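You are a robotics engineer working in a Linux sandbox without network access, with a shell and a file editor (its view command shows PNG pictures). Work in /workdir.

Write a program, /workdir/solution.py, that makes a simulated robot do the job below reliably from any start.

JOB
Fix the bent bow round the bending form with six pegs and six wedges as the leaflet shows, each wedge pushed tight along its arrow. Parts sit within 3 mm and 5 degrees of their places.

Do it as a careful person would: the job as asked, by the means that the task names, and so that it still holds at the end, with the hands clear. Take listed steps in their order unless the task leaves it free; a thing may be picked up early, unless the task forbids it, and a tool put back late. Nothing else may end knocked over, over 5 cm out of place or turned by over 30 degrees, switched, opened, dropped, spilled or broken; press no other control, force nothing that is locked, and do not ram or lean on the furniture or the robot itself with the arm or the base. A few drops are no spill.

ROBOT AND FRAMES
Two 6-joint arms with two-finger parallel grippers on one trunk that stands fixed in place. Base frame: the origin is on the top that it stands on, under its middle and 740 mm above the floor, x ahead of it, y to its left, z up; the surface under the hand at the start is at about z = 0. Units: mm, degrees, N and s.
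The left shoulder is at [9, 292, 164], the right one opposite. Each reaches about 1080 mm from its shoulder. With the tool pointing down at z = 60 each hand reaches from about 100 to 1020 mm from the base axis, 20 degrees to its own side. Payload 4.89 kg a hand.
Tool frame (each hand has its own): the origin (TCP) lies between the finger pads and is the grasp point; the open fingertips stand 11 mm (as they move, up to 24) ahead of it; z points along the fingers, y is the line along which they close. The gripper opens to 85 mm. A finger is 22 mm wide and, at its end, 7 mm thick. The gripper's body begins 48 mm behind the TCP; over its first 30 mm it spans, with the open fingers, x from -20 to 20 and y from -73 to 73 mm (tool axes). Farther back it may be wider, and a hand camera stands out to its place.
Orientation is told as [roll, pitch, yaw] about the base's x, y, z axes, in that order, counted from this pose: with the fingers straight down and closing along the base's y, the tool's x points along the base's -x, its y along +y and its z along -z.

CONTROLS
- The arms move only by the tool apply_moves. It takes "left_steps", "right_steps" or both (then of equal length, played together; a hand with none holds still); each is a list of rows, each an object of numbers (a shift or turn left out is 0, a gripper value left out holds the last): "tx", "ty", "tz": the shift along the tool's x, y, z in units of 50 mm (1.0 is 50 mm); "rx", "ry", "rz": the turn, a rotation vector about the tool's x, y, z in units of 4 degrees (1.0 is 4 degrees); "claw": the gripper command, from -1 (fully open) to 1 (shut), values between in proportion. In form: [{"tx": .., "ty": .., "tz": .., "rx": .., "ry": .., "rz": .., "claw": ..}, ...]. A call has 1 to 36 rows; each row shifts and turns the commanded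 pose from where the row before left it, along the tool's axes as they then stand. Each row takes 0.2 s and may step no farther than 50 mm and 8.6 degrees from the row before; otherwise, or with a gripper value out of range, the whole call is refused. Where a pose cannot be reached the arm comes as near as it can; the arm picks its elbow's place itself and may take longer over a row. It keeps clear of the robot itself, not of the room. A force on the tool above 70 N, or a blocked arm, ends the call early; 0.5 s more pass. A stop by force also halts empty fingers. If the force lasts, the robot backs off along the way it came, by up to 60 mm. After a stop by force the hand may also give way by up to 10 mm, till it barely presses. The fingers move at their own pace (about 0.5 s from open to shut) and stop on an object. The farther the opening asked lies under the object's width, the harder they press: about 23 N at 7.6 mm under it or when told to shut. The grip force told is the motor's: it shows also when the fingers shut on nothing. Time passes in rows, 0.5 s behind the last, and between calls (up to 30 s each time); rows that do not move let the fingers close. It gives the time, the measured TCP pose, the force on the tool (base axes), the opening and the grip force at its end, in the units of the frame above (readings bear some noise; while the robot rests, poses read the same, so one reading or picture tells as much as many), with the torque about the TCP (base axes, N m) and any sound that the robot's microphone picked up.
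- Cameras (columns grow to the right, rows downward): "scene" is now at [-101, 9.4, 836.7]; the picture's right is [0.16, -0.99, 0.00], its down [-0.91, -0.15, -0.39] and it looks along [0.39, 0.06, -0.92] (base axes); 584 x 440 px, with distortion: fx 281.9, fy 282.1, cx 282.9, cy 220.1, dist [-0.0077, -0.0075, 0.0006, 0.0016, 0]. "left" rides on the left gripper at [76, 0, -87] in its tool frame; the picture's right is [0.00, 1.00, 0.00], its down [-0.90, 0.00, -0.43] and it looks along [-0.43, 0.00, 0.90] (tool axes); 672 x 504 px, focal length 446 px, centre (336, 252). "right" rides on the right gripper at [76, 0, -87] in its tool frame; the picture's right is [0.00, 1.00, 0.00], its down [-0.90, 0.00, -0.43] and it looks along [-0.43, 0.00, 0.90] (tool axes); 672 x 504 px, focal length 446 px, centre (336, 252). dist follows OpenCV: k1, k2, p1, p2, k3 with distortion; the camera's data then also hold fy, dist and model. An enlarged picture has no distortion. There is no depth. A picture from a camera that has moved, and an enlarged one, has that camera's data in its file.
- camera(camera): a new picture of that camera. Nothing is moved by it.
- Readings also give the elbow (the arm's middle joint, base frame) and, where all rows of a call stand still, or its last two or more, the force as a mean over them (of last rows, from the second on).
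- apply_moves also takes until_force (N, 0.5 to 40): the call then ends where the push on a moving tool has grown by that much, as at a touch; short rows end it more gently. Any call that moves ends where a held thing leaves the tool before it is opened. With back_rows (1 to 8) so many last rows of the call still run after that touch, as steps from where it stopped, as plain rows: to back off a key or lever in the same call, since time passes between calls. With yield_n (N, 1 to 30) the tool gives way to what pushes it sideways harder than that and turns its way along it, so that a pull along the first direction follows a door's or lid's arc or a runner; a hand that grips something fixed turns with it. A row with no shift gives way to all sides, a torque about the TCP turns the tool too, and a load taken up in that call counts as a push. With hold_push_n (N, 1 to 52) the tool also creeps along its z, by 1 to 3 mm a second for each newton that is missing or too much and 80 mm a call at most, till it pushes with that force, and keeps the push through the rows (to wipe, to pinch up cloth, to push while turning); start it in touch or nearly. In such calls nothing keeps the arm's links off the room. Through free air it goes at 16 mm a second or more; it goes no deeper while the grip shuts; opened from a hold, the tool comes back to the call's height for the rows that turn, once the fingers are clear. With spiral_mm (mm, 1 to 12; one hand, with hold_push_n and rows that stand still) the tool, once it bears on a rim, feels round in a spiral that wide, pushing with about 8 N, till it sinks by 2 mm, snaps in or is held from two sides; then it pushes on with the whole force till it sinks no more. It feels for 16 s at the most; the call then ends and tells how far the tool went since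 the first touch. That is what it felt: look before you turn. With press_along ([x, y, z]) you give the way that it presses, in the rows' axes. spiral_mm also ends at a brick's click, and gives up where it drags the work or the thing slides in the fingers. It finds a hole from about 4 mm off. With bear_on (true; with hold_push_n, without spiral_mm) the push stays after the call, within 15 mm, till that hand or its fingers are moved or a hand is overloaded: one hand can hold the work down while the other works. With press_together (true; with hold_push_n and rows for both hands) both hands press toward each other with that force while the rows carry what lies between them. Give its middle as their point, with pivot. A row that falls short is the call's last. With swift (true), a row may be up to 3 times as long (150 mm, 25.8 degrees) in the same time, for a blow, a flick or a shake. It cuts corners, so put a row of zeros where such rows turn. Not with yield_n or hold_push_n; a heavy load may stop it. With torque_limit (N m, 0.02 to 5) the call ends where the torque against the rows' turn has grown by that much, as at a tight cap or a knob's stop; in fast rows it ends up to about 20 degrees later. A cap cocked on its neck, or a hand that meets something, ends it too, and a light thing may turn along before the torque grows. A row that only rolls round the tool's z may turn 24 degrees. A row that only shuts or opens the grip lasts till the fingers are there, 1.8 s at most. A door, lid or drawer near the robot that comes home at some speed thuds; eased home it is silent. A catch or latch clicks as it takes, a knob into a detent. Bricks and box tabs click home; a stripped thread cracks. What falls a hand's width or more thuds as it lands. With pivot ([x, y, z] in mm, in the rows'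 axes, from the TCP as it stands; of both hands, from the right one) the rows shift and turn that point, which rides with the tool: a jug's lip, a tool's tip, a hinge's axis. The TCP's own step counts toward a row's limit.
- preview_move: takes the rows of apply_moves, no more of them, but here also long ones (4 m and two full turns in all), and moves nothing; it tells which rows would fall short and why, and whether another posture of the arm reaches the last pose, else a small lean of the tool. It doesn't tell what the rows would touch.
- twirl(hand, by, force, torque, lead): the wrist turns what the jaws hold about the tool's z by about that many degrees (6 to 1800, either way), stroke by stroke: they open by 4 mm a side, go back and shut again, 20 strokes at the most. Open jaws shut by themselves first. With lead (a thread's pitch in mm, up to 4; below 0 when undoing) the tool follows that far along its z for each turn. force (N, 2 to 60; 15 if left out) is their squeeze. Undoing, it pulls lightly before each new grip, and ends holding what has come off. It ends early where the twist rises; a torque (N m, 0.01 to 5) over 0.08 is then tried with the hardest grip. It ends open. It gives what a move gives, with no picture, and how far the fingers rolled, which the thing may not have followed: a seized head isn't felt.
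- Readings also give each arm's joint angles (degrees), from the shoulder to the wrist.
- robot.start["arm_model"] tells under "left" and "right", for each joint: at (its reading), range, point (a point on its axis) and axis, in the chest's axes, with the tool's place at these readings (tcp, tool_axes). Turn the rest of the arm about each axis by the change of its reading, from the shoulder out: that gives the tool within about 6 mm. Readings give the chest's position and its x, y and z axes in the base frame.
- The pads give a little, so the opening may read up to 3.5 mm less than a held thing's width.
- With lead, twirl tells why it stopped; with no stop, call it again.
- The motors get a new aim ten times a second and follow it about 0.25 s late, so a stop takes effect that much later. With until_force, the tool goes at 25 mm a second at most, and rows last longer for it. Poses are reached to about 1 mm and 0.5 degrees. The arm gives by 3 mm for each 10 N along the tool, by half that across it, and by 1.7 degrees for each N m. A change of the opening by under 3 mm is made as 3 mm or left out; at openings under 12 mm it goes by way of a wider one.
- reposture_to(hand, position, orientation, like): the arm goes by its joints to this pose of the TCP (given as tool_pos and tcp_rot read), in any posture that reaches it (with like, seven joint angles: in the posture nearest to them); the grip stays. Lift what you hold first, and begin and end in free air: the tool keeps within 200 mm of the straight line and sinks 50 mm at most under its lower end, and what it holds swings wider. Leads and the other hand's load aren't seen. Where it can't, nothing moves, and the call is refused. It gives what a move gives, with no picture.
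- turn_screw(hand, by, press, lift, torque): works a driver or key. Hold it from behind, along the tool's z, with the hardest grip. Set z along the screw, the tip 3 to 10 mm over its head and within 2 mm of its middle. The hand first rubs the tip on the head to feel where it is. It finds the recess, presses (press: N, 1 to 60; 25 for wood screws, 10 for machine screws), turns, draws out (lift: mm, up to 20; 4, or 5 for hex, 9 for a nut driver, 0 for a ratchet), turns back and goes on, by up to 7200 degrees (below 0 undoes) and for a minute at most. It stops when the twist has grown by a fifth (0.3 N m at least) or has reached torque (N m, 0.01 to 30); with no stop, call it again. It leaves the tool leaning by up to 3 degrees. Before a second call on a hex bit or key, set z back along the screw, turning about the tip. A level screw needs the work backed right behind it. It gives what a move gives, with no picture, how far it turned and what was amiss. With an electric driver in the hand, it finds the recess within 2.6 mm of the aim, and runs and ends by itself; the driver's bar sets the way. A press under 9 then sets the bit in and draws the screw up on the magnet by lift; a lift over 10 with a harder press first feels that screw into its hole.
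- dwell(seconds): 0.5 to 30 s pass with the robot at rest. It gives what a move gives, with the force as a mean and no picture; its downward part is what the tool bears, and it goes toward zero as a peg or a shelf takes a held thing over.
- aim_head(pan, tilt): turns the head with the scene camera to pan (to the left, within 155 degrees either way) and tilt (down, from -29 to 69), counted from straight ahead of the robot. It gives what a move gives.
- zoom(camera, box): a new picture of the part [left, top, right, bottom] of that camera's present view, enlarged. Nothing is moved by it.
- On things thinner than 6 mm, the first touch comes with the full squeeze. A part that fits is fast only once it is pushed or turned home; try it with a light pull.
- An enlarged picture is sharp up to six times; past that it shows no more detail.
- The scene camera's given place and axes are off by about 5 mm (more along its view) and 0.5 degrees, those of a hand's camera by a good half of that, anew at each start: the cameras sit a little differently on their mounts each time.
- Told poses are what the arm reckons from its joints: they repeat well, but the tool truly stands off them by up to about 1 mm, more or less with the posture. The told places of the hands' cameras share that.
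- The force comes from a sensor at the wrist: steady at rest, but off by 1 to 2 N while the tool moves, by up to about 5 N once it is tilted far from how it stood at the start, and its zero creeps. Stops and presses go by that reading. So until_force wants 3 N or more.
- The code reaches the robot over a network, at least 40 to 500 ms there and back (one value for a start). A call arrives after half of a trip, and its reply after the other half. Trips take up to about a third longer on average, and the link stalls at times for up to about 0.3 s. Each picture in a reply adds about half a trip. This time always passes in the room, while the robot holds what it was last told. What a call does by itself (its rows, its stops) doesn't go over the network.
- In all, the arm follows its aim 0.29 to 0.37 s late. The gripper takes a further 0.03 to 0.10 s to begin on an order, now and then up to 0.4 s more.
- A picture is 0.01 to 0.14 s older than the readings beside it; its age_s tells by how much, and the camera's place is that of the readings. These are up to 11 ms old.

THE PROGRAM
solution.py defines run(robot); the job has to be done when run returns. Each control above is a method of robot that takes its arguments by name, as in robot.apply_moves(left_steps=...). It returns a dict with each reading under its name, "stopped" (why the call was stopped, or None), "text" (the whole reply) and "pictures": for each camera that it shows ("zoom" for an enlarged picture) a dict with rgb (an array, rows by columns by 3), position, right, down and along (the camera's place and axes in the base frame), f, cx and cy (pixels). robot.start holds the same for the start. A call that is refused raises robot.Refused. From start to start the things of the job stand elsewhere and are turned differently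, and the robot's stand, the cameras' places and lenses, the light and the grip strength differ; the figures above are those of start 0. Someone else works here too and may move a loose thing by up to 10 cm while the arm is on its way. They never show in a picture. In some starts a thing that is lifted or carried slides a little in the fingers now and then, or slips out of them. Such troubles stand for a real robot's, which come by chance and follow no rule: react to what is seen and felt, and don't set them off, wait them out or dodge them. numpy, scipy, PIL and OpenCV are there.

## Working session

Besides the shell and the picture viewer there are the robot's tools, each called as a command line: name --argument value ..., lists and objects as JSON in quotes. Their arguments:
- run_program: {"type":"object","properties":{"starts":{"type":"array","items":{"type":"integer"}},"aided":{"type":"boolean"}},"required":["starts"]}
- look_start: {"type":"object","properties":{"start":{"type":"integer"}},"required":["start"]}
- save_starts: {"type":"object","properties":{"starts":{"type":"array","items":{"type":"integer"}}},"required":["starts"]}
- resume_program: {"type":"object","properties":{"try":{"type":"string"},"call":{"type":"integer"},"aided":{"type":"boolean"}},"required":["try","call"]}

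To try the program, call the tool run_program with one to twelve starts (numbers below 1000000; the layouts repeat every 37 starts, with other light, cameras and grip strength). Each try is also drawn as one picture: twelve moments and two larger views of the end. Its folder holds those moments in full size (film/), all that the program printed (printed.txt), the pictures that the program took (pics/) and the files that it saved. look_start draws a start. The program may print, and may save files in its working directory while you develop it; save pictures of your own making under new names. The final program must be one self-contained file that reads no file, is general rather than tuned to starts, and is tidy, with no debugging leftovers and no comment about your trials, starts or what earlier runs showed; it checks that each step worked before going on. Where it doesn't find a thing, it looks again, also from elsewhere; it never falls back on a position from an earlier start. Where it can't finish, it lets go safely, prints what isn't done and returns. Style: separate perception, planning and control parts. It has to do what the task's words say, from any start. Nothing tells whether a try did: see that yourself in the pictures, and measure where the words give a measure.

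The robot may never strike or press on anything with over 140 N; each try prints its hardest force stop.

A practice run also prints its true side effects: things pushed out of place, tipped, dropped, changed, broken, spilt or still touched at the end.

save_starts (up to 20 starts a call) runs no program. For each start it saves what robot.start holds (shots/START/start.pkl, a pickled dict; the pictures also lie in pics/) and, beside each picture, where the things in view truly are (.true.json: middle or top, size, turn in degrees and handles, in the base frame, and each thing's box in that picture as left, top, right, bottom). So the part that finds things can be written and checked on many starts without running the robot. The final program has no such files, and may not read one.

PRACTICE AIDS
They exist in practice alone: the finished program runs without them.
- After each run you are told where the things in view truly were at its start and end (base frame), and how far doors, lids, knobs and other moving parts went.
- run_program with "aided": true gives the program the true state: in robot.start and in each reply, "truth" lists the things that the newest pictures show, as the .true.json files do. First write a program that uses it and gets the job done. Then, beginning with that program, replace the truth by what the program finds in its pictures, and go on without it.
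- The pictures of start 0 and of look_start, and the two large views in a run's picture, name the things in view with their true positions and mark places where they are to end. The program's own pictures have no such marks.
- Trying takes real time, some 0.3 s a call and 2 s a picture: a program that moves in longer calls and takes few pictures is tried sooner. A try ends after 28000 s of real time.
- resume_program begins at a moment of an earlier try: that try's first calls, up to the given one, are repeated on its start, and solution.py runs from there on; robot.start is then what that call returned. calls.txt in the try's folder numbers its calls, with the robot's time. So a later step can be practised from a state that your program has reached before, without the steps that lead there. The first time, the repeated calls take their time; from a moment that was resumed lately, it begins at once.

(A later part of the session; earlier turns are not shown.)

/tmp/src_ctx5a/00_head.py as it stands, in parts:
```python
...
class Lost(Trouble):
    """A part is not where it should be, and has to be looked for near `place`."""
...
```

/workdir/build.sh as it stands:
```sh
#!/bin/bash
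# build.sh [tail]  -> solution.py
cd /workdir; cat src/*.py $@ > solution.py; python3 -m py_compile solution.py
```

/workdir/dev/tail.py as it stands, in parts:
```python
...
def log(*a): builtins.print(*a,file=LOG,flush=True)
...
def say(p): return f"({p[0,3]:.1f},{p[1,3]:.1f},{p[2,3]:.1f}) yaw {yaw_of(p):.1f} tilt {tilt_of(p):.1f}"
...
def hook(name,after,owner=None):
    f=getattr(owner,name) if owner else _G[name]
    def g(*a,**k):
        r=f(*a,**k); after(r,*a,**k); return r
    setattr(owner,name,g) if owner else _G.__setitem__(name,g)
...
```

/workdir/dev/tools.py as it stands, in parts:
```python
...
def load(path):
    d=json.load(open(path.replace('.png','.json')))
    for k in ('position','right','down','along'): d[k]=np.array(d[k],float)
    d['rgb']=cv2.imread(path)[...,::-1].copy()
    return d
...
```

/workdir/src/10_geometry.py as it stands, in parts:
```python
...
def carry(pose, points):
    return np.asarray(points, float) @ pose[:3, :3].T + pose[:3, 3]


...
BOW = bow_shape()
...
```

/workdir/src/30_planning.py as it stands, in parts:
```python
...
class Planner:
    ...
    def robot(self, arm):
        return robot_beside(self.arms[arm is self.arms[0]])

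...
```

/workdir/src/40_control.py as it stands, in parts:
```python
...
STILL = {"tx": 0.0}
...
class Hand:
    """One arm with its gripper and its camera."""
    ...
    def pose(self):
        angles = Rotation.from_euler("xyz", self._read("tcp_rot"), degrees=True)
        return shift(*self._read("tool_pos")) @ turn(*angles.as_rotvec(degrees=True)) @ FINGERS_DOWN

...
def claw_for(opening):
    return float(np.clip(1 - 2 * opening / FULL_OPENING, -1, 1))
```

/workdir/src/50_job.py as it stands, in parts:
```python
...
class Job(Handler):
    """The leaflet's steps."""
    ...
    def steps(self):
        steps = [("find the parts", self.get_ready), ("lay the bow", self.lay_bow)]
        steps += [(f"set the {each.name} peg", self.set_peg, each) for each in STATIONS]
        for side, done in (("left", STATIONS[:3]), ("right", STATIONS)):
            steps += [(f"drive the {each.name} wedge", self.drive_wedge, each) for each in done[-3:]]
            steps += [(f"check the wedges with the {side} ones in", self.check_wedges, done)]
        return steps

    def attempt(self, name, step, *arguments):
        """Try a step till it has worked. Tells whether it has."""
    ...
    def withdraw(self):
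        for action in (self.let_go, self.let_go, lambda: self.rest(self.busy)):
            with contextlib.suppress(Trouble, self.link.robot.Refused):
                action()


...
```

View /workdir/runs/022_start64/film.png

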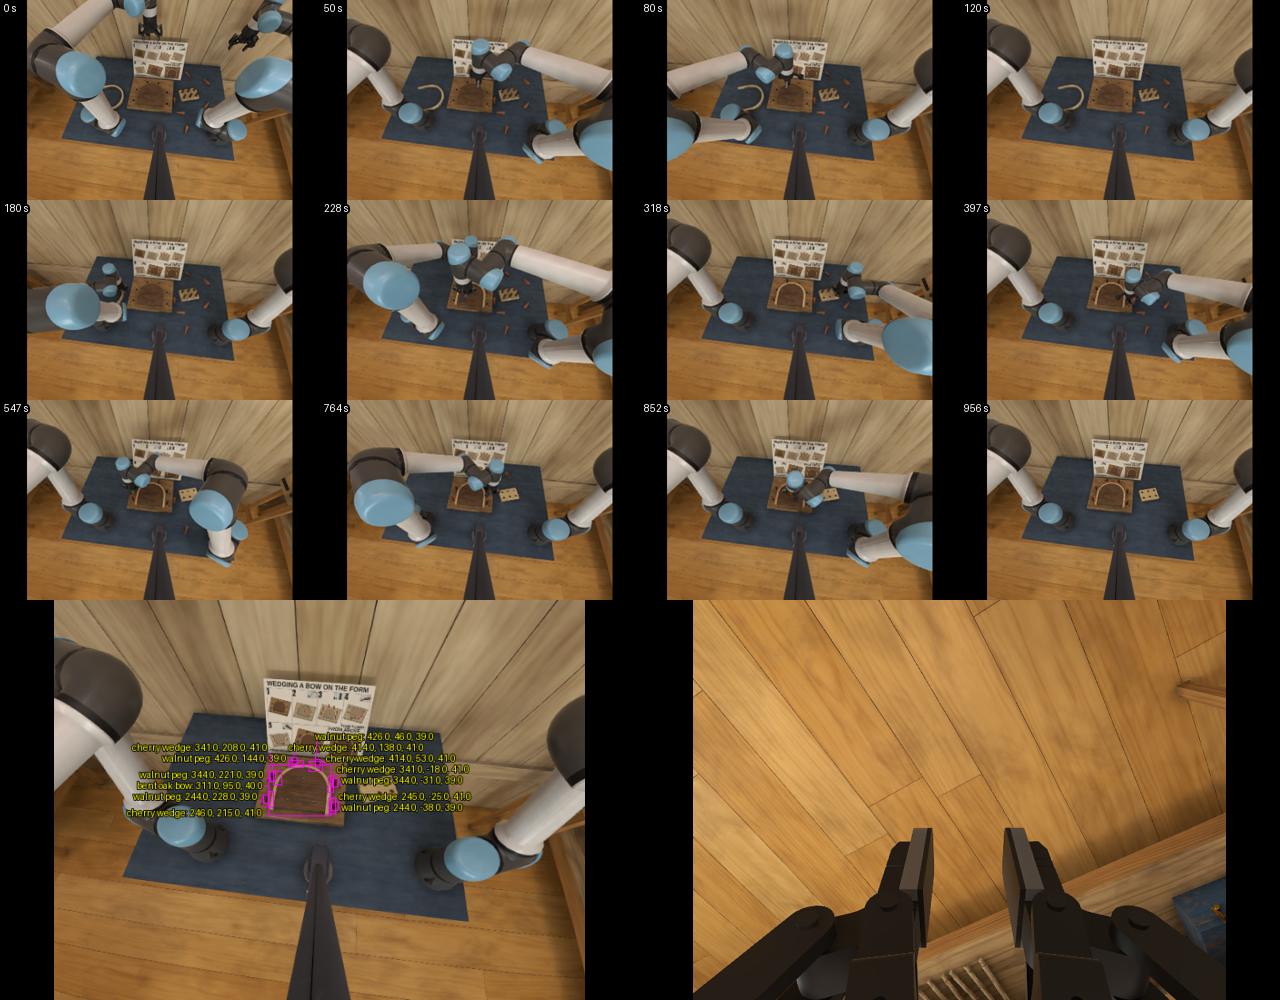

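```bash
cd /workdir && cat dev/x_ease.py /tmp/r.py; cat > dev/x_drop.py <<'E'

# ---------------- practice only: open the fingers in mid-carry
import random
DROP={'left':None,'p':{'bow':0.6,'peg':0.5,'wedge':0.4},'rows':(3,26),'done':False,'rng':None}
ATTEMPTS=5
_play0=Hand._play
def _play1(self,rows,**o):
    if DROP['rng'] is None: DROP['rng']=random.Random(int(sum(self.link.robot.start['left_tool_pos'])*10)+DROP.get('seed',0))
    if not self.load or o: 
        if not self.load: DROP['left']=None; DROP['armed']=False
        return _play0(self,rows,**o)
    if not DROP.get('armed'):
        DROP['armed']=True; rng=DROP['rng']
        if not DROP['done'] and rng.random()<DROP['p'][self.load.shape.name]: DROP['left']=rng.randint(*DROP['rows'])
    k=DROP['left']
    if k is None: return _play0(self,rows,**o)
    if k>=len(rows):
        DROP['left']-=len(rows); return _play0(self,rows,**o)
    rows=[dict(r) for r in rows[:k+4]][:36]; rows[min(k,len(rows)-1)]['claw']=claw_for(self.opening+9)
    R=self.link.robot; key=f'{self.name}_steps'
    R.apply_moves(**{key:rows}); R.apply_moves(**{key:[STILL]*3}); self.link.reading=R.apply_moves(**{key:[{'claw':1.0},STILL]})
    DROP['left']=None; DROP['done']=True; DROP['armed']=False
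    if self.opening>3: log('DROP failed'); return None
    (shape,held),self.load=self.load,None
    log('DROP',shape.name,say(self.pose@held))
    raise Lost(shape,carry(self.pose@held,shape.centre),'was let fall')
Hand._play=_play1
def _lf(r,job,shape,point):
    log('  TRUTH',[(t['centre'],t['yaw'],t['tilt']) for t in DEV['truth'] if shape.name in t['name'] and 'block' not in t['name'] and not (t['tilt']<2 and t['centre'][2] in (39,40,41) and shape is not BOW)])
hook('look_for',_lf,Finder)
def main(robot):
    job=Job(robot); bad=0
    for step in job.steps():
        DROP['done']=False
        if not job.attempt(*step):
            print('FAILED',step[0]); bad+=1
            if bad>1 or 'bow' in step[0] or 'find' in step[0] or 'peg' in step[0]: break
    job.withdraw()
_p0=print
def print(*a):
    if str(a[0]).startswith('done'): log('#####',*a,'| call',DEV['calls'])
    else: _p0(*a)
E
./build.sh dev/tail.py dev/x_drop.py
```

```text
def main(robot):
    run,call,idx=RESUME
    job,name=load_state(robot,f'/workdir/runs/{run}/state_{call}.pkl',int(run.split('start')[1]))
    steps=job.steps()
    while steps[0][0]!=name: steps.pop(0)
    steps=steps[:idx]
    while steps and job.attempt(*steps[0]): steps.pop(0)
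    job.withdraw()
RESUME=('018_start0',1065,2)
```

run_program --starts '[1,8,12,13,14,22,24,25]' --aided true

```text
start 1: the program ran to its end; ended at 343 s after 153 calls; force stops 0; side effects: none; picture: runs/023_start1/film.png
truly, at the start (base frame, mm): bent oak bow middle [340.0, 397.0, 10.0], turned 170.0 degrees; walnut peg middle [416.0, -170.0, 40.0], turned -91.0 degrees; cherry wedge middle [400.0, -449.0, 11.0], turned -17.0 degrees; walnut peg middle [415.0, -220.0, 40.0], turned -91.0 degrees; cherry wedge middle [524.0, -440.0, 11.0], turned 159.0 degrees; walnut peg middle [414.0, -270.0, 40.0], turned -91.0 degrees; cherry wedge middle [282.0, -297.0, 11.0], turned 27.0 degrees; walnut peg middle [466.0, -171.0, 40.0], turned -91.0 degrees; cherry wedge middle [327.0, -211.0, 11.0], turned -129.0 degrees; walnut peg middle [465.0, -221.0, 40.0], turned -91.0 degrees; cherry wedge middle [181.0, -231.0, 11.0], turned 83.0 degrees; walnut peg middle [464.0, -271.0, 40.0], turned -91.0 degrees; cherry wedge middle [257.0, -201.0, 11.0], turned -90.0 degrees; leaflet middle [643.0, 61.0, 133.0], turned -90.0 degrees; peg block middle [440.0, -221.0, 13.0], turned -91.0 degrees
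truly, at the end (base frame, mm): bent oak bow middle [361.0, 45.0, 40.0], turned -90.0 degrees; walnut peg middle [416.0, -170.0, 40.0], turned -91.0 degrees; cherry wedge middle [400.0, -449.0, 11.0], turned -17.0 degrees; walnut peg middle [415.0, -220.0, 40.0], turned -91.0 degrees; cherry wedge middle [524.0, -440.0, 11.0], turned 159.0 degrees; walnut peg middle [476.0, 94.0, 39.0], turned -89.0 degrees; cherry wedge middle [282.0, -297.0, 11.0], turned 27.0 degrees; walnut peg middle [466.0, -171.0, 40.0], turned -91.0 degrees; cherry wedge middle [327.0, -211.0, 11.0], turned -129.0 degrees; walnut peg middle [465.0, -221.0, 40.0], turned -91.0 degrees; cherry wedge middle [181.0, -231.0, 11.0], turned 83.0 degrees; walnut peg middle [464.0, -271.0, 40.0], turned -91.0 degrees; cherry wedge middle [257.0, -201.0, 11.0], turned -90.0 degrees; peg block middle [440.0, -221.0, 13.0], turned -91.0 degrees; leaflet middle [643.0, 61.0, 133.0], turned -90.0 degrees
lay the bow: the bow was let fall
set the left crown peg: the peg was let fall
Traceback (most recent call last):
  File "solution.py", line 2093, in run
    try: main(Spy(robot))
         ~~~~^^^^^^^^^^^^
  File "solution.py", line 2129, in main
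    if not job.attempt(*step):
           ~~~~~~~~~~~^^^^^^^
  File "solution.py", line 2041, in g
    r=f(*a,**k); after(r,*a,**k); return r
  File "solution.py", line 1982, in attempt
    step(*arguments)
    ~~~~^^^^^^^^^^^^
  File "solution.py", line 1819, in set_peg
    move = self.fetch(PEG, peg_goals(self.bench.board, station))
  File "solution.py", line 1720, in fetch
    move = self.confirm(self.approach(shape, goals))
  File "solution.py", line 1664, in confirm
    self.look_again(old)
    ~~~~~~~~~~~~~~~^^^^^
  File "solution.py", line 1648, in look_again
    holders = self.bench.all_of(BLOCK) * in_block(part)
              ~~~~~~~~~~~~~~~~~~~~~~~~~^~~~~~~~~~~~~~~~
TypeError: can't multiply sequence by non-int of type 'numpy.bool'

start 8: the program ran to its end; ended at 988 s after 446 calls; force stops 0; side effects: none; picture: runs/023_start8/film.png
truly, at the start (base frame, mm): bent oak bow middle [249.0, 259.0, 10.0], turned 85.0 degrees; walnut peg middle [375.0, -290.0, 40.0], turned -80.0 degrees; cherry wedge middle [286.0, -330.0, 11.0], turned -34.0 degrees; walnut peg middle [383.0, -339.0, 40.0], turned -80.0 degrees; cherry wedge middle [464.0, -490.0, 11.0], turned 145.0 degrees; walnut peg middle [391.0, -388.0, 40.0], turned -80.0 degrees; cherry wedge middle [674.0, -349.0, 11.0], turned -90.0 degrees; walnut peg middle [424.0, -281.0, 40.0], turned -80.0 degrees; cherry wedge middle [157.0, -240.0, 11.0], turned -134.0 degrees; walnut peg middle [432.0, -331.0, 40.0], turned -80.0 degrees; cherry wedge middle [232.0, -525.0, 11.0], turned -81.0 degrees; walnut peg middle [441.0, -380.0, 40.0], turned -80.0 degrees; leaflet middle [644.0, -52.0, 133.0], turned -91.0 degrees; peg block middle [408.0, -335.0, 13.0], turned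 -80.0 degrees
truly, at the end (base frame, mm): bent oak bow middle [331.0, -41.0, 64.0], turned -45.0 degrees; walnut peg middle [375.0, -290.0, 40.0], turned -80.0 degrees; cherry wedge middle [286.0, -330.0, 11.0], turned -34.0 degrees; walnut peg middle [383.0, -339.0, 40.0], turned -80.0 degrees; cherry wedge middle [464.0, -490.0, 11.0], turned 145.0 degrees; walnut peg middle [391.0, -388.0, 40.0], turned -80.0 degrees; cherry wedge middle [674.0, -349.0, 11.0], turned -90.0 degrees; walnut peg middle [424.0, -281.0, 40.0], turned -80.0 degrees; cherry wedge middle [157.0, -240.0, 11.0], turned -134.0 degrees; walnut peg middle [432.0, -331.0, 40.0], turned -80.0 degrees; cherry wedge middle [232.0, -525.0, 11.0], turned -81.0 degrees; walnut peg middle [441.0, -380.0, 40.0], turned -80.0 degrees; cherry wedge middle [300.0, -465.0, 11.0], turned 52.0 degrees
lay the bow: the bow was let fall
lay the bow: no bow was found
lay the bow: no bow was found
lay the bow: no bow was found
lay the bow: no bow was found
FAILED lay the bow

start 12: the program ran to its end; ended at 424 s after 212 calls; force stops 0; side effects: none; picture: runs/023_start12/film.png
truly, at the start (base frame, mm): bent oak bow middle [335.0, 451.0, 10.0], turned 155.0 degrees; walnut peg middle [426.0, -202.0, 40.0], turned -111.0 degrees; walnut peg middle [408.0, -248.0, 40.0], turned -111.0 degrees; cherry wedge middle [255.0, -300.0, 11.0], turned -9.0 degrees; walnut peg middle [390.0, -295.0, 40.0], turned -111.0 degrees; cherry wedge middle [260.0, -419.0, 11.0], turned 2.0 degrees; walnut peg middle [472.0, -220.0, 40.0], turned -111.0 degrees; cherry wedge middle [400.0, -388.0, 11.0], turned 137.0 degrees; walnut peg middle [455.0, -266.0, 40.0], turned -111.0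 degrees; walnut peg middle [437.0, -313.0, 40.0], turned -111.0 degrees; cherry wedge middle [594.0, -271.0, 11.0], turned 24.0 degrees; peg block middle [431.0, -257.0, 13.0], turned -111.0 degrees; leaflet middle [622.0, 16.0, 133.0], turned -89.0 degrees
truly, at the end (base frame, mm): bent oak bow middle [362.0, 45.0, 40.0], turned -90.0 degrees; walnut peg middle [394.0, 171.0, 39.0], turned -121.0 degrees; cherry wedge middle [191.0, -427.0, 11.0], turned -101.0 degrees; walnut peg middle [294.0, 178.0, 39.0], turned -120.0 degrees; cherry wedge middle [255.0, -300.0, 11.0], turned -9.0 degrees; walnut peg middle [476.0, 94.0, 39.0], turned -120.0 degrees; cherry wedge middle [260.0, -419.0, 11.0], turned 2.0 degrees; walnut peg middle [473.0, -220.0, 40.0], turned -111.0 degrees; cherry wedge middle [400.0, -388.0, 11.0], turned 137.0 degrees; walnut peg middle [476.0, -3.0, 39.0], turned -111.0 degrees; cherry wedge middle [154.0, -301.0, 11.0], turned 154.0 degrees; walnut peg middle [168.0, -27.0, 8.0], turned -105.0 degrees; cherry wedge middle [594.0, -271.0, 11.0], turned 24.0 degrees; peg block middle [432.0, -257.0, 13.0], turned -111.0 degrees; leaflet middle [622.0, 16.0, 133.0], turned -89.0 degrees
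set the left leg peg: the peg was let fall
set the left shoulder peg: the peg was let fall
set the right crown peg: the peg was let fall
Traceback (most recent call last):
  File "solution.py", line 2093, in run
    try: main(Spy(robot))
         ~~~~^^^^^^^^^^^^
  File "solution.py", line 2129, in main
    if not job.attempt(*step):
           ~~~~~~~~~~~^^^^^^^
  File "solution.py", line 2041, in g
    r=f(*a,**k); after(r,*a,**k); return r
  File "solution.py", line 1982, in attempt
    step(*arguments)
    ~~~~^^^^^^^^^^^^
  File "solution.py", line 1819, in set_peg
    move = self.fetch(PEG, peg_goals(self.bench.board, station))
  File "solution.py", line 1720, in fetch
    move = self.confirm(self.approach(shape, goals))
  File "solution.py", line 1664, in confirm
    self.look_again(old)
    ~~~~~~~~~~~~~~~^^^^^
  File "solution.py", line 1648, in look_again
    holders = self.bench.all_of(BLOCK) * in_block(part)
              ~~~~~~~~~~~~~~~~~~~~~~~~~^~~~~~~~~~~~~~~~
TypeError: can't multiply sequence by non-int of type 'numpy.bool'

start 13: the program ran to its end; ended at 1284 s after 716 calls; force stops 0; side effects: none; picture: runs/023_start13/film.png
truly, at the start (base frame, mm): bent oak bow middle [288.0, 401.0, 10.0], turned 123.0 degrees; walnut peg middle [489.0, -212.0, 40.0], turned -88.0 degrees; cherry wedge middle [286.0, -208.0, 11.0], turned 54.0 degrees; walnut peg middle [491.0, -262.0, 40.0], turned -88.0 degrees; walnut peg middle [493.0, -312.0, 40.0], turned -88.0 degrees; cherry wedge middle [363.0, -350.0, 11.0], turned 155.0 degrees; walnut peg middle [539.0, -210.0, 40.0], turned -88.0 degrees; cherry wedge middle [188.0, -182.0, 11.0], turned -88.0 degrees; walnut peg middle [541.0, -260.0, 40.0], turned -88.0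 degrees; cherry wedge middle [197.0, -271.0, 11.0], turned -44.0 degrees; walnut peg middle [543.0, -310.0, 40.0], turned -88.0 degrees; cherry wedge middle [376.0, -223.0, 11.0], turned -159.0 degrees; leaflet middle [620.0, 56.0, 133.0], turned -89.0 degrees; peg block middle [516.0, -261.0, 13.0], turned -88.0 degrees
truly, at the end (base frame, mm): bent oak bow middle [361.0, 45.0, 40.0], turned -90.0 degrees; walnut peg middle [294.0, 178.0, 39.0], turned -97.0 degrees; cherry wedge middle [464.0, 88.0, 41.0], turned 118.0 degrees; walnut peg middle [476.0, 94.0, 39.0], turned -92.0 degrees; cherry wedge middle [464.0, 3.0, 41.0], turned -119.0 degrees; walnut peg middle [394.0, 171.0, 39.0], turned -91.0 degrees; cherry wedge middle [455.0, -36.0, 35.0], turned 51.0 degrees; walnut peg middle [476.0, -3.0, 39.0], turned -86.0 degrees; cherry wedge middle [296.0, 165.0, 41.0], turned -173.0 degrees; walnut peg middle [394.0, -81.0, 39.0], turned -91.0 degrees; cherry wedge middle [294.0, -74.0, 41.0], turned 173.0 degrees; walnut peg middle [294.0, -88.0, 39.0], turned -73.0 degrees; cherry wedge middle [391.0, 158.0, 41.0], turned 169.0 degrees
lay the bow: the bow was let fall
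set the right leg peg: the peg was let fall
drive the left shoulder wedge: the wedge was let fall
drive the right shoulder wedge: no wedge can be reached
drive the right shoulder wedge: no wedge was found
drive the right shoulder wedge: no wedge can be reached
drive the right shoulder wedge: no wedge can be reached
drive the right shoulder wedge: no wedge can be reached
FAILED drive the right shoulder wedge
check the wedges with the right ones in: no wedge can be reached
check the wedges with the right ones in: no wedge can be reached
check the wedges with the right ones in: no wedge can be reached
check the wedges with the right ones in: no wedge can be reached
check the wedges with the right ones in: no wedge can be reached
FAILED check the wedges with the right ones in

start 14: the program ran to its end; ended at 1052 s after 465 calls; force stops 0; side effects: none; picture: runs/023_start14/film.png
truly, at the start (base frame, mm): bent oak bow middle [346.0, 435.0, 10.0], turned -62.0 degrees; walnut peg middle [483.0, -225.0, 40.0], turned -111.0 degrees; cherry wedge middle [284.0, -227.0, 11.0], turned 145.0 degrees; walnut peg middle [465.0, -272.0, 40.0], turned -111.0 degrees; cherry wedge middle [358.0, -350.0, 11.0], turned 96.0 degrees; walnut peg middle [447.0, -318.0, 40.0], turned -111.0 degrees; cherry wedge middle [199.0, -182.0, 11.0], turned 21.0 degrees; walnut peg middle [530.0, -243.0, 40.0], turned -111.0 degrees; cherry wedge middle [144.0, 39.0, 11.0], turned 159.0 degrees; walnut peg middle [512.0, -290.0, 40.0], turned -111.0 degrees; cherry wedge middle [303.0, -431.0, 11.0], turned -91.0 degrees; walnut peg middle [494.0, -336.0, 40.0], turned -111.0 degrees; cherry wedge middle [167.0, -20.0, 11.0], turned -178.0 degrees; leaflet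 middle [620.0, 60.0, 133.0], turned -92.0 degrees; peg block middle [488.0, -281.0, 13.0], turned -111.0 degrees
truly, at the end (base frame, mm): bent oak bow middle [390.0, 71.0, 53.0], turned -86.0 degrees; walnut peg middle [483.0, -225.0, 40.0], turned -111.0 degrees; cherry wedge middle [284.0, -227.0, 11.0], turned 145.0 degrees; walnut peg middle [465.0, -272.0, 40.0], turned -111.0 degrees; cherry wedge middle [358.0, -350.0, 11.0], turned 96.0 degrees; walnut peg middle [447.0, -318.0, 40.0], turned -111.0 degrees; cherry wedge middle [199.0, -182.0, 11.0], turned 21.0 degrees; walnut peg middle [530.0, -243.0, 40.0], turned -111.0 degrees; cherry wedge middle [144.0, 39.0, 11.0], turned 159.0 degrees; walnut peg middle [512.0, -290.0, 40.0], turned -111.0 degrees; cherry wedge middle [303.0, -431.0, 11.0], turned -91.0 degrees; walnut peg middle [494.0, -336.0, 40.0], turned -111.0 degrees; cherry wedge middle [167.0, -20.0, 11.0], turned -178.0 degrees
lay the bow: the bow was let fall
lay the bow: no bow was found
lay the bow: no bow was found
lay the bow: no bow was found
lay the bow: no bow was found
FAILED lay the bow

start 22: the program ran to its end; ended at 387 s after 183 calls; force stops 0; side effects: none; picture: runs/023_start22/film.png
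truly, at the start (base frame, mm): bent oak bow middle [397.0, 355.0, 10.0], turned 84.0 degrees; walnut peg middle [446.0, -286.0, 40.0], turned -95.0 degrees; cherry wedge middle [638.0, -310.0, 11.0], turned -106.0 degrees; walnut peg middle [442.0, -336.0, 40.0], turned -95.0 degrees; cherry wedge middle [265.0, -286.0, 11.0], turned 105.0 degrees; walnut peg middle [437.0, -385.0, 40.0], turned -95.0 degrees; cherry wedge middle [242.0, -199.0, 11.0], turned -162.0 degrees; walnut peg middle [496.0, -290.0, 40.0], turned -95.0 degrees; cherry wedge middle [492.0, -476.0, 11.0], turned 114.0 degrees; walnut peg middle [492.0, -340.0, 40.0], turned -95.0 degrees; cherry wedge middle [158.0, -125.0, 11.0], turned -169.0 degrees; walnut peg middle [487.0, -390.0, 40.0], turned -95.0 degrees; leaflet middle [624.0, 0.0, 133.0], turned -90.0 degrees; peg block middle [467.0, -338.0, 13.0], turned -95.0 degrees
truly, at the end (base frame, mm): bent oak bow middle [361.0, -5.0, 40.0], turned -90.0 degrees; walnut peg middle [476.0, 44.0, 39.0], turned -90.0 degrees; cherry wedge middle [638.0, -310.0, 11.0], turned -106.0 degrees; walnut peg middle [394.0, 121.0, 39.0], turned -90.0 degrees; cherry wedge middle [265.0, -286.0, 11.0], turned 105.0 degrees; walnut peg middle [427.0, -239.0, 8.0], turned -35.0 degrees; cherry wedge middle [242.0, -199.0, 11.0], turned -162.0 degrees; walnut peg middle [294.0, 128.0, 39.0], turned -90.0 degrees; cherry wedge middle [492.0, -476.0, 11.0], turned 114.0 degrees; walnut peg middle [491.0, -340.0, 40.0], turned -95.0 degrees; cherry wedge middle [158.0, -125.0, 11.0], turned -169.0 degrees; walnut peg middle [486.0, -389.0, 40.0], turned -95.0 degrees; cherry wedge middle [244.0, -435.0, 11.0], turned -56.0 degrees; peg block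 middle [466.0, -337.0, 13.0], turned -95.0 degrees; leaflet middle [624.0, 0.0, 133.0], turned -90.0 degrees
set the right crown peg: the peg was let fall
Traceback (most recent call last):
  File "solution.py", line 2093, in run
    try: main(Spy(robot))
         ~~~~^^^^^^^^^^^^
  File "solution.py", line 2129, in main
    if not job.attempt(*step):
           ~~~~~~~~~~~^^^^^^^
  File "solution.py", line 2041, in g
    r=f(*a,**k); after(r,*a,**k); return r
  File "solution.py", line 1982, in attempt
    step(*arguments)
    ~~~~^^^^^^^^^^^^
  File "solution.py", line 1819, in set_peg
    move = self.fetch(PEG, peg_goals(self.bench.board, station))
  File "solution.py", line 1720, in fetch
    move = self.confirm(self.approach(shape, goals))
  File "solution.py", line 1664, in confirm
    self.look_again(old)
    ~~~~~~~~~~~~~~~^^^^^
  File "solution.py", line 1648, in look_again
    holders = self.bench.all_of(BLOCK) * in_block(part)
              ~~~~~~~~~~~~~~~~~~~~~~~~~^~~~~~~~~~~~~~~~
TypeError: can't multiply sequence by non-int of type 'numpy.bool'

start 24: the program ran to its end; ended at 505 s after 224 calls; force stops 0; side effects: none; picture: runs/023_start24/film.png
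truly, at the start (base frame, mm): bent oak bow middle [249.0, 371.0, 10.0], turned 100.0 degrees; walnut peg middle [427.0, -255.0, 40.0], turned -101.0 degrees; cherry wedge middle [192.0, -141.0, 11.0], turned 94.0 degrees; walnut peg middle [418.0, -304.0, 40.0], turned -101.0 degrees; walnut peg middle [408.0, -353.0, 40.0], turned -101.0 degrees; cherry wedge middle [360.0, -459.0, 11.0], turned -59.0 degrees; walnut peg middle [476.0, -265.0, 40.0], turned -101.0 degrees; cherry wedge middle [255.0, -223.0, 11.0], turned -51.0 degrees; walnut peg middle [467.0, -314.0, 40.0], turned -101.0 degrees; walnut peg middle [457.0, -363.0, 40.0], turned -101.0 degrees; cherry wedge middle [140.0, -283.0, 11.0], turned 6.0 degrees; leaflet middle [649.0, -25.0, 133.0], turned -91.0 degrees; peg block middle [442.0, -309.0, 13.0], turned -101.0 degrees
truly, at the end (base frame, mm): bent oak bow middle [361.0, -5.0, 40.0], turned -90.0 degrees; walnut peg middle [294.0, 128.0, 39.0], turned -90.0 degrees; cherry wedge middle [192.0, -141.0, 11.0], turned 94.0 degrees; walnut peg middle [475.0, -293.0, 34.0], turned -77.0 degrees; cherry wedge middle [281.0, -422.0, 11.0], turned -144.0 degrees; walnut peg middle [276.0, -351.0, 8.0], turned 37.0 degrees; cherry wedge middle [360.0, -459.0, 11.0], turned -59.0 degrees; walnut peg middle [394.0, 121.0, 39.0], turned -90.0 degrees; cherry wedge middle [255.0, -223.0, 11.0], turned -51.0 degrees; walnut peg middle [521.0, -314.0, 8.0], turned -8.0 degrees; cherry wedge middle [235.0, -504.0, 11.0], turned 160.0 degrees; walnut peg middle [476.0, 44.0, 39.0], turned -90.0 degrees; peg block middle [442.0, -309.0, 13.0], turned -101.0 degrees; leaflet middle [649.0, -25.0, 133.0], turned -91.0 degrees
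set the left crown peg: the peg was let fall
set the left leg peg: the peg was let fall
set the left shoulder peg: the peg was let fall
set the right crown peg: the peg was let fall
Traceback (most recent call last):
  File "solution.py", line 2093, in run
    try: main(Spy(robot))
         ~~~~^^^^^^^^^^^^
  File "solution.py", line 2129, in main
    if not job.attempt(*step):
           ~~~~~~~~~~~^^^^^^^
  File "solution.py", line 2041, in g
    r=f(*a,**k); after(r,*a,**k); return r
  File "solution.py", line 1982, in attempt
    step(*arguments)
    ~~~~^^^^^^^^^^^^
  File "solution.py", line 1819, in set_peg
    move = self.fetch(PEG, peg_goals(self.bench.board, station))
  File "solution.py", line 1720, in fetch
    move = self.confirm(self.approach(shape, goals))
  File "solution.py", line 1664, in confirm
    self.look_again(old)
    ~~~~~~~~~~~~~~~^^^^^
  File "solution.py", line 1648, in look_again
    holders = self.bench.all_of(BLOCK) * in_block(part)
              ~~~~~~~~~~~~~~~~~~~~~~~~~^~~~~~~~~~~~~~~~
TypeError: can't multiply sequence by non-int of type 'numpy.bool'

start 25: the program ran to its end; ended at 535 s after 281 calls; force stops 0; side effects: none; picture: runs/023_start25/film.png
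truly, at the start (base frame, mm): bent oak bow middle [469.0, 449.0, 10.0], turned 41.0 degrees; walnut peg middle [490.0, -246.0, 40.0], turned -82.0 degrees; cherry wedge middle [386.0, -223.0, 11.0], turned 88.0 degrees; walnut peg middle [497.0, -296.0, 40.0], turned -82.0 degrees; cherry wedge middle [374.0, -409.0, 11.0], turned -2.0 degrees; walnut peg middle [505.0, -345.0, 40.0], turned -82.0 degrees; cherry wedge middle [181.0, -105.0, 11.0], turned 120.0 degrees; walnut peg middle [540.0, -239.0, 40.0], turned -82.0 degrees; cherry wedge middle [262.0, -185.0, 11.0], turned 175.0 degrees; walnut peg middle [547.0, -288.0, 40.0], turned -82.0 degrees; cherry wedge middle [347.0, -334.0, 11.0], turned 10.0 degrees; walnut peg middle [554.0, -338.0, 40.0], turned -82.0 degrees; cherry wedge middle [175.0, -212.0, 11.0], turned 41.0 degrees; leaflet middle [619.0, 55.0, 133.0], turned -89.0 degrees; peg block middle [522.0, -292.0, 13.0], turned -82.0 degrees
truly, at the end (base frame, mm): bent oak bow middle [362.0, 45.0, 40.0], turned -90.0 degrees; walnut peg middle [490.0, 26.0, 38.0], turned -157.0 degrees; cherry wedge middle [386.0, -223.0, 11.0], turned 88.0 degrees; walnut peg middle [294.0, 178.0, 39.0], turned -90.0 degrees; cherry wedge middle [374.0, -409.0, 11.0], turned -2.0 degrees; walnut peg middle [394.0, 171.0, 39.0], turned -90.0 degrees; cherry wedge middle [181.0, -105.0, 11.0], turned 120.0 degrees; walnut peg middle [476.0, 94.0, 39.0], turned -89.0 degrees; cherry wedge middle [262.0, -185.0, 11.0], turned 175.0 degrees; walnut peg middle [476.0, -4.0, 39.0], turned -89.0 degrees; cherry wedge middle [347.0, -334.0, 11.0], turned 10.0 degrees; walnut peg middle [294.0, -88.0, 39.0], turned -115.0 degrees; cherry wedge middle [175.0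, -212.0, 11.0], turned 41.0 degrees; peg block middle [522.0, -292.0, 13.0], turned -82.0 degrees; leaflet middle [619.0, 55.0, 133.0], turned -89.0 degrees
set the left crown peg: the peg was let fall
set the right leg peg: the peg was let fall
Traceback (most recent call last):
  File "solution.py", line 2093, in run
    try: main(Spy(robot))
         ~~~~^^^^^^^^^^^^
  File "solution.py", line 2129, in main
    if not job.attempt(*step):
           ~~~~~~~~~~~^^^^^^^
  File "solution.py", line 2041, in g
    r=f(*a,**k); after(r,*a,**k); return r
  File "solution.py", line 1982, in attempt
    step(*arguments)
    ~~~~^^^^^^^^^^^^
  File "solution.py", line 1819, in set_peg
    move = self.fetch(PEG, peg_goals(self.bench.board, station))
  File "solution.py", line 1720, in fetch
    move = self.confirm(self.approach(shape, goals))
  File "solution.py", line 1664, in confirm
    self.look_again(old)
    ~~~~~~~~~~~~~~~^^^^^
  File "solution.py", line 1648, in look_again
    holders = self.bench.all_of(BLOCK) * in_block(part)
              ~~~~~~~~~~~~~~~~~~~~~~~~~^~~~~~~~~~~~~~~~
TypeError: can't multiply sequence by non-int of type 'numpy.bool'
```

```bash
cd /workdir; for r in 1 22; do n=$(grep -n "^DROP peg" runs/023_start$r/log.txt | tail -1 | cut -d: -f1); sed -n "$((n)),$((n+45))p" runs/023_start$r/log.txt | grep -v "apply_m\|rows" | cut -c1-330; echo ------; done; ls runs/023_start22/*.jpg | tail -8
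```

```text
DROP peg (368.8,-38.9,114.3) yaw 90.3 tilt 0.1
##### set the left crown peg: the peg was let fall | call 124 real 208
 127 camera look_over<look_for<g {'camera': 'right'}
   identify peg block [ 437. -205.    0.] ('BLOCK_FLAT', '(442.9,-221.4,0.0) yaw 89.4 tilt 0.0') 0.92
  find peg block [('BLOCK_FLAT', '(442.9,-221.4,0.0) yaw 89.4 tilt 0.0', [([440.0, -221.0, 13.0], -91.0, 0)])]
   refit peg (418.1,-221.3,6.0) yaw 89.4 tilt 0.0 0.94 [([415.0, -220.0, 40.0], -91.0, 0)]
   refit peg (468.6,-171.4,6.0) yaw 89.4 tilt 0.0 0.88 [([466.0, -171.0, 40.0], -91.0, 0)]
   refit peg (418.5,-170.9,6.0) yaw 89.4 tilt 0.0 0.94 [([416.0, -170.0, 40.0], -91.0, 0)]
   identify peg [344.  95.  54.] ('PEG_LYING', '(330.1,121.9,54.0) yaw 1.2 tilt 0.0') 0.25
   identify peg [352.  51.  54.] ('PEG_LYING', '(383.4,37.6,54.0) yaw 57.7 tilt 0.0') 0.07
   identify peg [300.  62.  54.] ('PEG_LYING', '(271.9,92.6,54.0) yaw 91.6 tilt 0.0') 0.25
   identify peg [389. -77.  30.] ('PEG_UPRIGHT', '(406.4,-66.0,30.0) yaw 12.0 tilt 0.0') 0.2
   identify peg [297. -86.  30.] ('PEG_UPRIGHT', '(295.0,-89.4,30.0) yaw 0.0 tilt 0.0') 0.7
   identify peg [ 305. -122.   30.] ('PEG_UPRIGHT', '(300.2,-126.8,30.0) yaw -0.0 tilt 0.0') 0.81
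   identify peg [472.  -9.  30.] ('PEG_LYING', '(450.2,-30.7,30.0) yaw 47.8 tilt 0.0') 0.27
   identify peg [269. -38.  54.] ('PEG_LYING', '(298.8,-52.0,54.0) yaw 0.4 tilt 0.0') 0.33
  find peg [('PEG_UPRIGHT', '(300.2,-126.8,30.0) yaw -0.0 tilt 0.0', [([299.0, -126.0, 64.0], -90.0, 0)]), ('PEG_UPRIGHT', '(295.0,-89.4,30.0) yaw 0.0 tilt 0.0', [([299.0, -126.0, 64.0], -90.0, 0)])]
  TRUTH [([299.0, -126.0, 64.0], -90.0, 0)]
 130 camera look_over<look_for<g {'camera': 'right'}
  find peg block []
   identify peg [364.  23.  54.] ('PEG_LYING', '(390.5,50.0,54.0) yaw 69.0 tilt 0.0') 0.13
   identify peg [324. 103.  54.] ('PEG_LYING', '(333.6,126.4,54.0) yaw 0.4 tilt 0.0') 0.32
   identify peg [300.  62.  54.] ('PEG_UPRIGHT', '(274.0,83.3,54.0) yaw 12.0 tilt 0.0') 0.17
   identify peg [389. -77.  30.] ('PEG_LYING', '(416.3,-64.2,30.0) yaw 37.4 tilt 0.0') 0.3
   identify peg [269. -38.  54.] ('PEG_LYING', '(299.3,-48.9,54.0) yaw 0.2 tilt 0.0') 0.33
   identify peg [472.  -5.  30.] ('PEG_UPRIGHT', '(475.2,-3.6,30.0) yaw -8.0 tilt 0.0') 0.25
   identify peg [321. -81.  30.] ('PEG_LYING', '(295.1,-78.3,30.0) yaw 0.0 tilt 0.0') 0.44
   identify peg [476.  87.  30.] ('PEG_UPRIGHT', '(478.9,95.9,30.0) yaw -4.0 tilt 0.0') 0.13
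   identify peg [296. 174.  30.] ('PEG_UPRIGHT', '(295.2,178.1,30.0) yaw -12.0 tilt 0.0') 0.07
  find peg []
  TRUTH [([299.0, -126.0, 64.0], -90.0, 0)]
  MOVE PEG_UPRIGHT (295.0,-89.4,30.0) yaw 0.0 tilt 0.0 take (295.0,-89.4,104.0) yaw -90.0 tilt 0.0 target (475.7,93.8,39.0) yaw 0.3 tilt 0.0 parked None w 16
 133 camera confirm<fetch<set_peg {'camera': 'right'}
   refit peg (293.2,-87.8,30.0) yaw 0.0 tilt 0.0 0.23 []
   identify peg [295. -89.  30.] ('PEG_UPRIGHT', '(299.8,-126.5,30.0) yaw -0.0 tilt 0.0') 0.78
  MOVE PEG_UPRIGHT (299.8,-126.5,30.0) yaw -0.0 tilt 0.0 take (299.8,-126.5,104.0) yaw 180.0 tilt 0.0 target (475.7,93.8,39.0) yaw 0.3 tilt 0.0 parked None w 16
 136 camera confirm<fetch<set_peg {'camera': 'right'}
   refit peg (299.8,-126.2,30.0) yaw 0.0 tilt 0.0 0.77 [([299.0, -126.0, 64.0], -90.0, 0)]
   identify peg [ 300. -126.   30.] ('PEG_UPRIGHT', '(299.8,-126.2,30.0) yaw 0.0 tilt 0.0') 0.77
------
DROP peg (472.9,-80.1,114.8) yaw 89.5 tilt 0.2
##### set the right crown peg: the peg was let fall | call 174 real 253
 177 camera look_over<look_for<g {'camera': 'right'}
   identify peg block [ 489. -288.    0.] ('BLOCK_FLAT', '(448.6,-319.5,0.0) yaw 26.1 tilt 0.0') 0.01
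  find peg block []
   identify peg [348.  44.  54.] ('PEG_LYING', '(370.6,74.4,54.0) yaw 173.3 tilt 0.0') 0.22
   identify peg [360. -44.  54.] ('PEG_LYING', '(351.8,-71.5,54.0) yaw 89.7 tilt 0.0') 0.18
   identify peg [304.   8.  54.] ('PEG_LYING', '(290.6,39.9,54.0) yaw 131.4 tilt 0.0') 0.05
   identify peg [292. -32.  54.] ('PEG_LYING', '(310.5,2.5,54.0) yaw 93.2 tilt 0.0') 0.11
   identify peg [472. -52.  30.] ('PEG_UPRIGHT', '(450.6,-75.5,30.0) yaw 8.0 tilt 0.0') 0.24
   identify peg [480.  28.  30.] ('PEG_UPRIGHT', '(465.6,25.0,30.0) yaw -0.0 tilt 0.0') 0.44
   identify peg [ 393. -124.   30.] ('PEG_UPRIGHT', '(385.6,-127.7,30.0) yaw 8.0 tilt 0.0') 0.21
   identify peg [ 437. -228.    0.] ('PEG_LYING', '(427.6,-238.5,0.0) yaw 55.1 tilt 0.0') 0.88
   identify peg [408. 116.  30.] ('PEG_LYING', '(396.2,129.9,30.0) yaw 86.6 tilt 0.0') 0.62
   identify peg [ 493. -284.   26.] ('PEG_UPRIGHT', '(494.4,-286.9,26.0) yaw 8.0 tilt 0.0') 0.6
  find peg [('PEG_LYING', '(427.6,-238.5,0.0) yaw 55.1 tilt 0.0', [([427.0, -239.0, 8.0], -35.0, 90)]), ('PEG_UPRIGHT', '(494.4,-286.9,26.0) yaw 8.0 tilt 0.0', [])]
  TRUTH [([427.0, -239.0, 8.0], -35.0, 90)]
 180 camera look_over<look_for<g {'camera': 'right'}
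  find peg block []
   identify peg [360. -48.  54.] ('PEG_LYING', '(377.5,-62.8,54.0) yaw 122.8 tilt 0.0') 0.16
   identify peg [356. -16.  54.] ('PEG_LYING', '(385.4,-5.3,54.0) yaw 50.5 tilt 0.0') 0.09
   identify peg [324.  64.  54.] ('PEG_LYING', '(333.3,79.6,54.0) yaw 0.0 tilt 0.0') 0.23
   identify peg [296.  16.  54.] ('PEG_LYING', '(267.7,23.9,54.0) yaw 11.9 tilt 0.0') 0.12
   identify peg [300. -24.  54.] ('PEG_UPRIGHT', '(293.0,-48.9,54.0) yaw 0.0 tilt 0.0') 0.09
   identify peg [472. -56.  30.] ('PEG_UPRIGHT', '(476.8,-34.1,30.0) yaw 12.0 tilt 0.0') 0.18
   identify peg [ 389. -124.   30.] ('PEG_LYING', '(414.8,-112.7,30.0) yaw 35.8 tilt 0.0') 0.24
   identify peg [484.   0.  30.] ('PEG_LYING', '(480.4,-26.9,30.0) yaw 73.9 tilt 0.0') 0.25
   identify peg [ 441. -220.    0.] ('PEG_LYING', '(427.0,-238.5,0.0) yaw 53.7 tilt 0.0') 0.39
   identify peg [ 321. -128.   30.] ('PEG_UPRIGHT', '(308.0,-125.6,30.0) yaw -8.0 tilt 0.0') 0.1
   identify peg [320. 128.  30.] ('PEG_LYING', '(297.0,157.3,30.0) yaw 84.6 tilt 0.0') 0.37
  find peg []
  TRUTH [([427.0, -239.0, 8.0], -35.0, 90)]
  MOVE PEG_UPRIGHT (494.4,-286.9,26.0) yaw 8.0 tilt 0.0 take (494.4,-286.9,100.0) yaw -112.0 tilt 0.0 target (476.1,-52.2,39.0) yaw 0.1 tilt 0.0 parked None w 16
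 183 camera confirm<fetch<set_peg {'camera': 'right'}
   refit peg (497.1,-287.9,26.0) yaw 8.0 tilt 0.0 0.12 []
   identify peg [ 494. -287.   26.] ('PEG_LYING', '(494.3,-314.2,26.0) yaw 83.0 tilt 0.0') 0.41
##### Traceback (most recent call last):
  File "solution.py", line 2093, in run
    try: main(Spy(robot))
         ~~~~^^^^^^^^^^^^
  File "solution.py", line 2129, in main
    if not job.attempt(*step):
           ~~~~~~~~~~~^^^^^^^
------
runs/023_start22/v124_load.jpg
runs/023_start22/v134_hover.jpg
runs/023_start22/v140_load.jpg
runs/023_start22/v150_hover.jpg
runs/023_start22/v156_load.jpg
runs/023_start22/v167_hover.jpg
runs/023_start22/v177_peg.jpg
runs/023_start22/v183_hover.jpg
```

```bash
cd /workdir && cat dev/mont.py; python3 dev/mont.py /tmp/m.png 2 0 1 runs/023_start1/v127_peg.jpg runs/023_start22/v177_peg.jpg $(ls runs/023_start25/v*_peg.jpg | tail -1) $(ls runs/023_start24/v*_peg.jpg | tail -1); ls runs/023_start8/pics | tail -5; ls runs/023_start8/pics | wc -l
```

```text
import cv2,numpy as np,sys
# usage: mont.py out cols rot scale files...
out,cols,rot,sc=sys.argv[1],int(sys.argv[2]),int(sys.argv[3]),float(sys.argv[4])
ims=[cv2.imread(f) for f in sys.argv[5:]]
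ims=[cv2.rotate(i,cv2.ROTATE_180) if rot else i for i in ims]
H=max(i.shape[0] for i in ims);W=max(i.shape[1] for i in ims)
o=[]
for i,f in zip(ims,sys.argv[5:]):
    c=np.zeros((H,W,3),np.uint8); c[:i.shape[0],:i.shape[1]]=i
    c=cv2.resize(c,None,fx=sc,fy=sc,interpolation=cv2.INTER_AREA)
    cv2.putText(c,f.split('/')[-1],(3,14),0,0.45,(0,255,255),1); o.append(c)
while len(o)%cols: o.append(np.zeros_like(o[0]))
cv2.imwrite(out,np.vstack([np.hstack(o[r:r+cols]) for r in range(0,len(o),cols)]))
484_left.png
489_right.json
489_right.png
494_right.json
494_right.png
276
```

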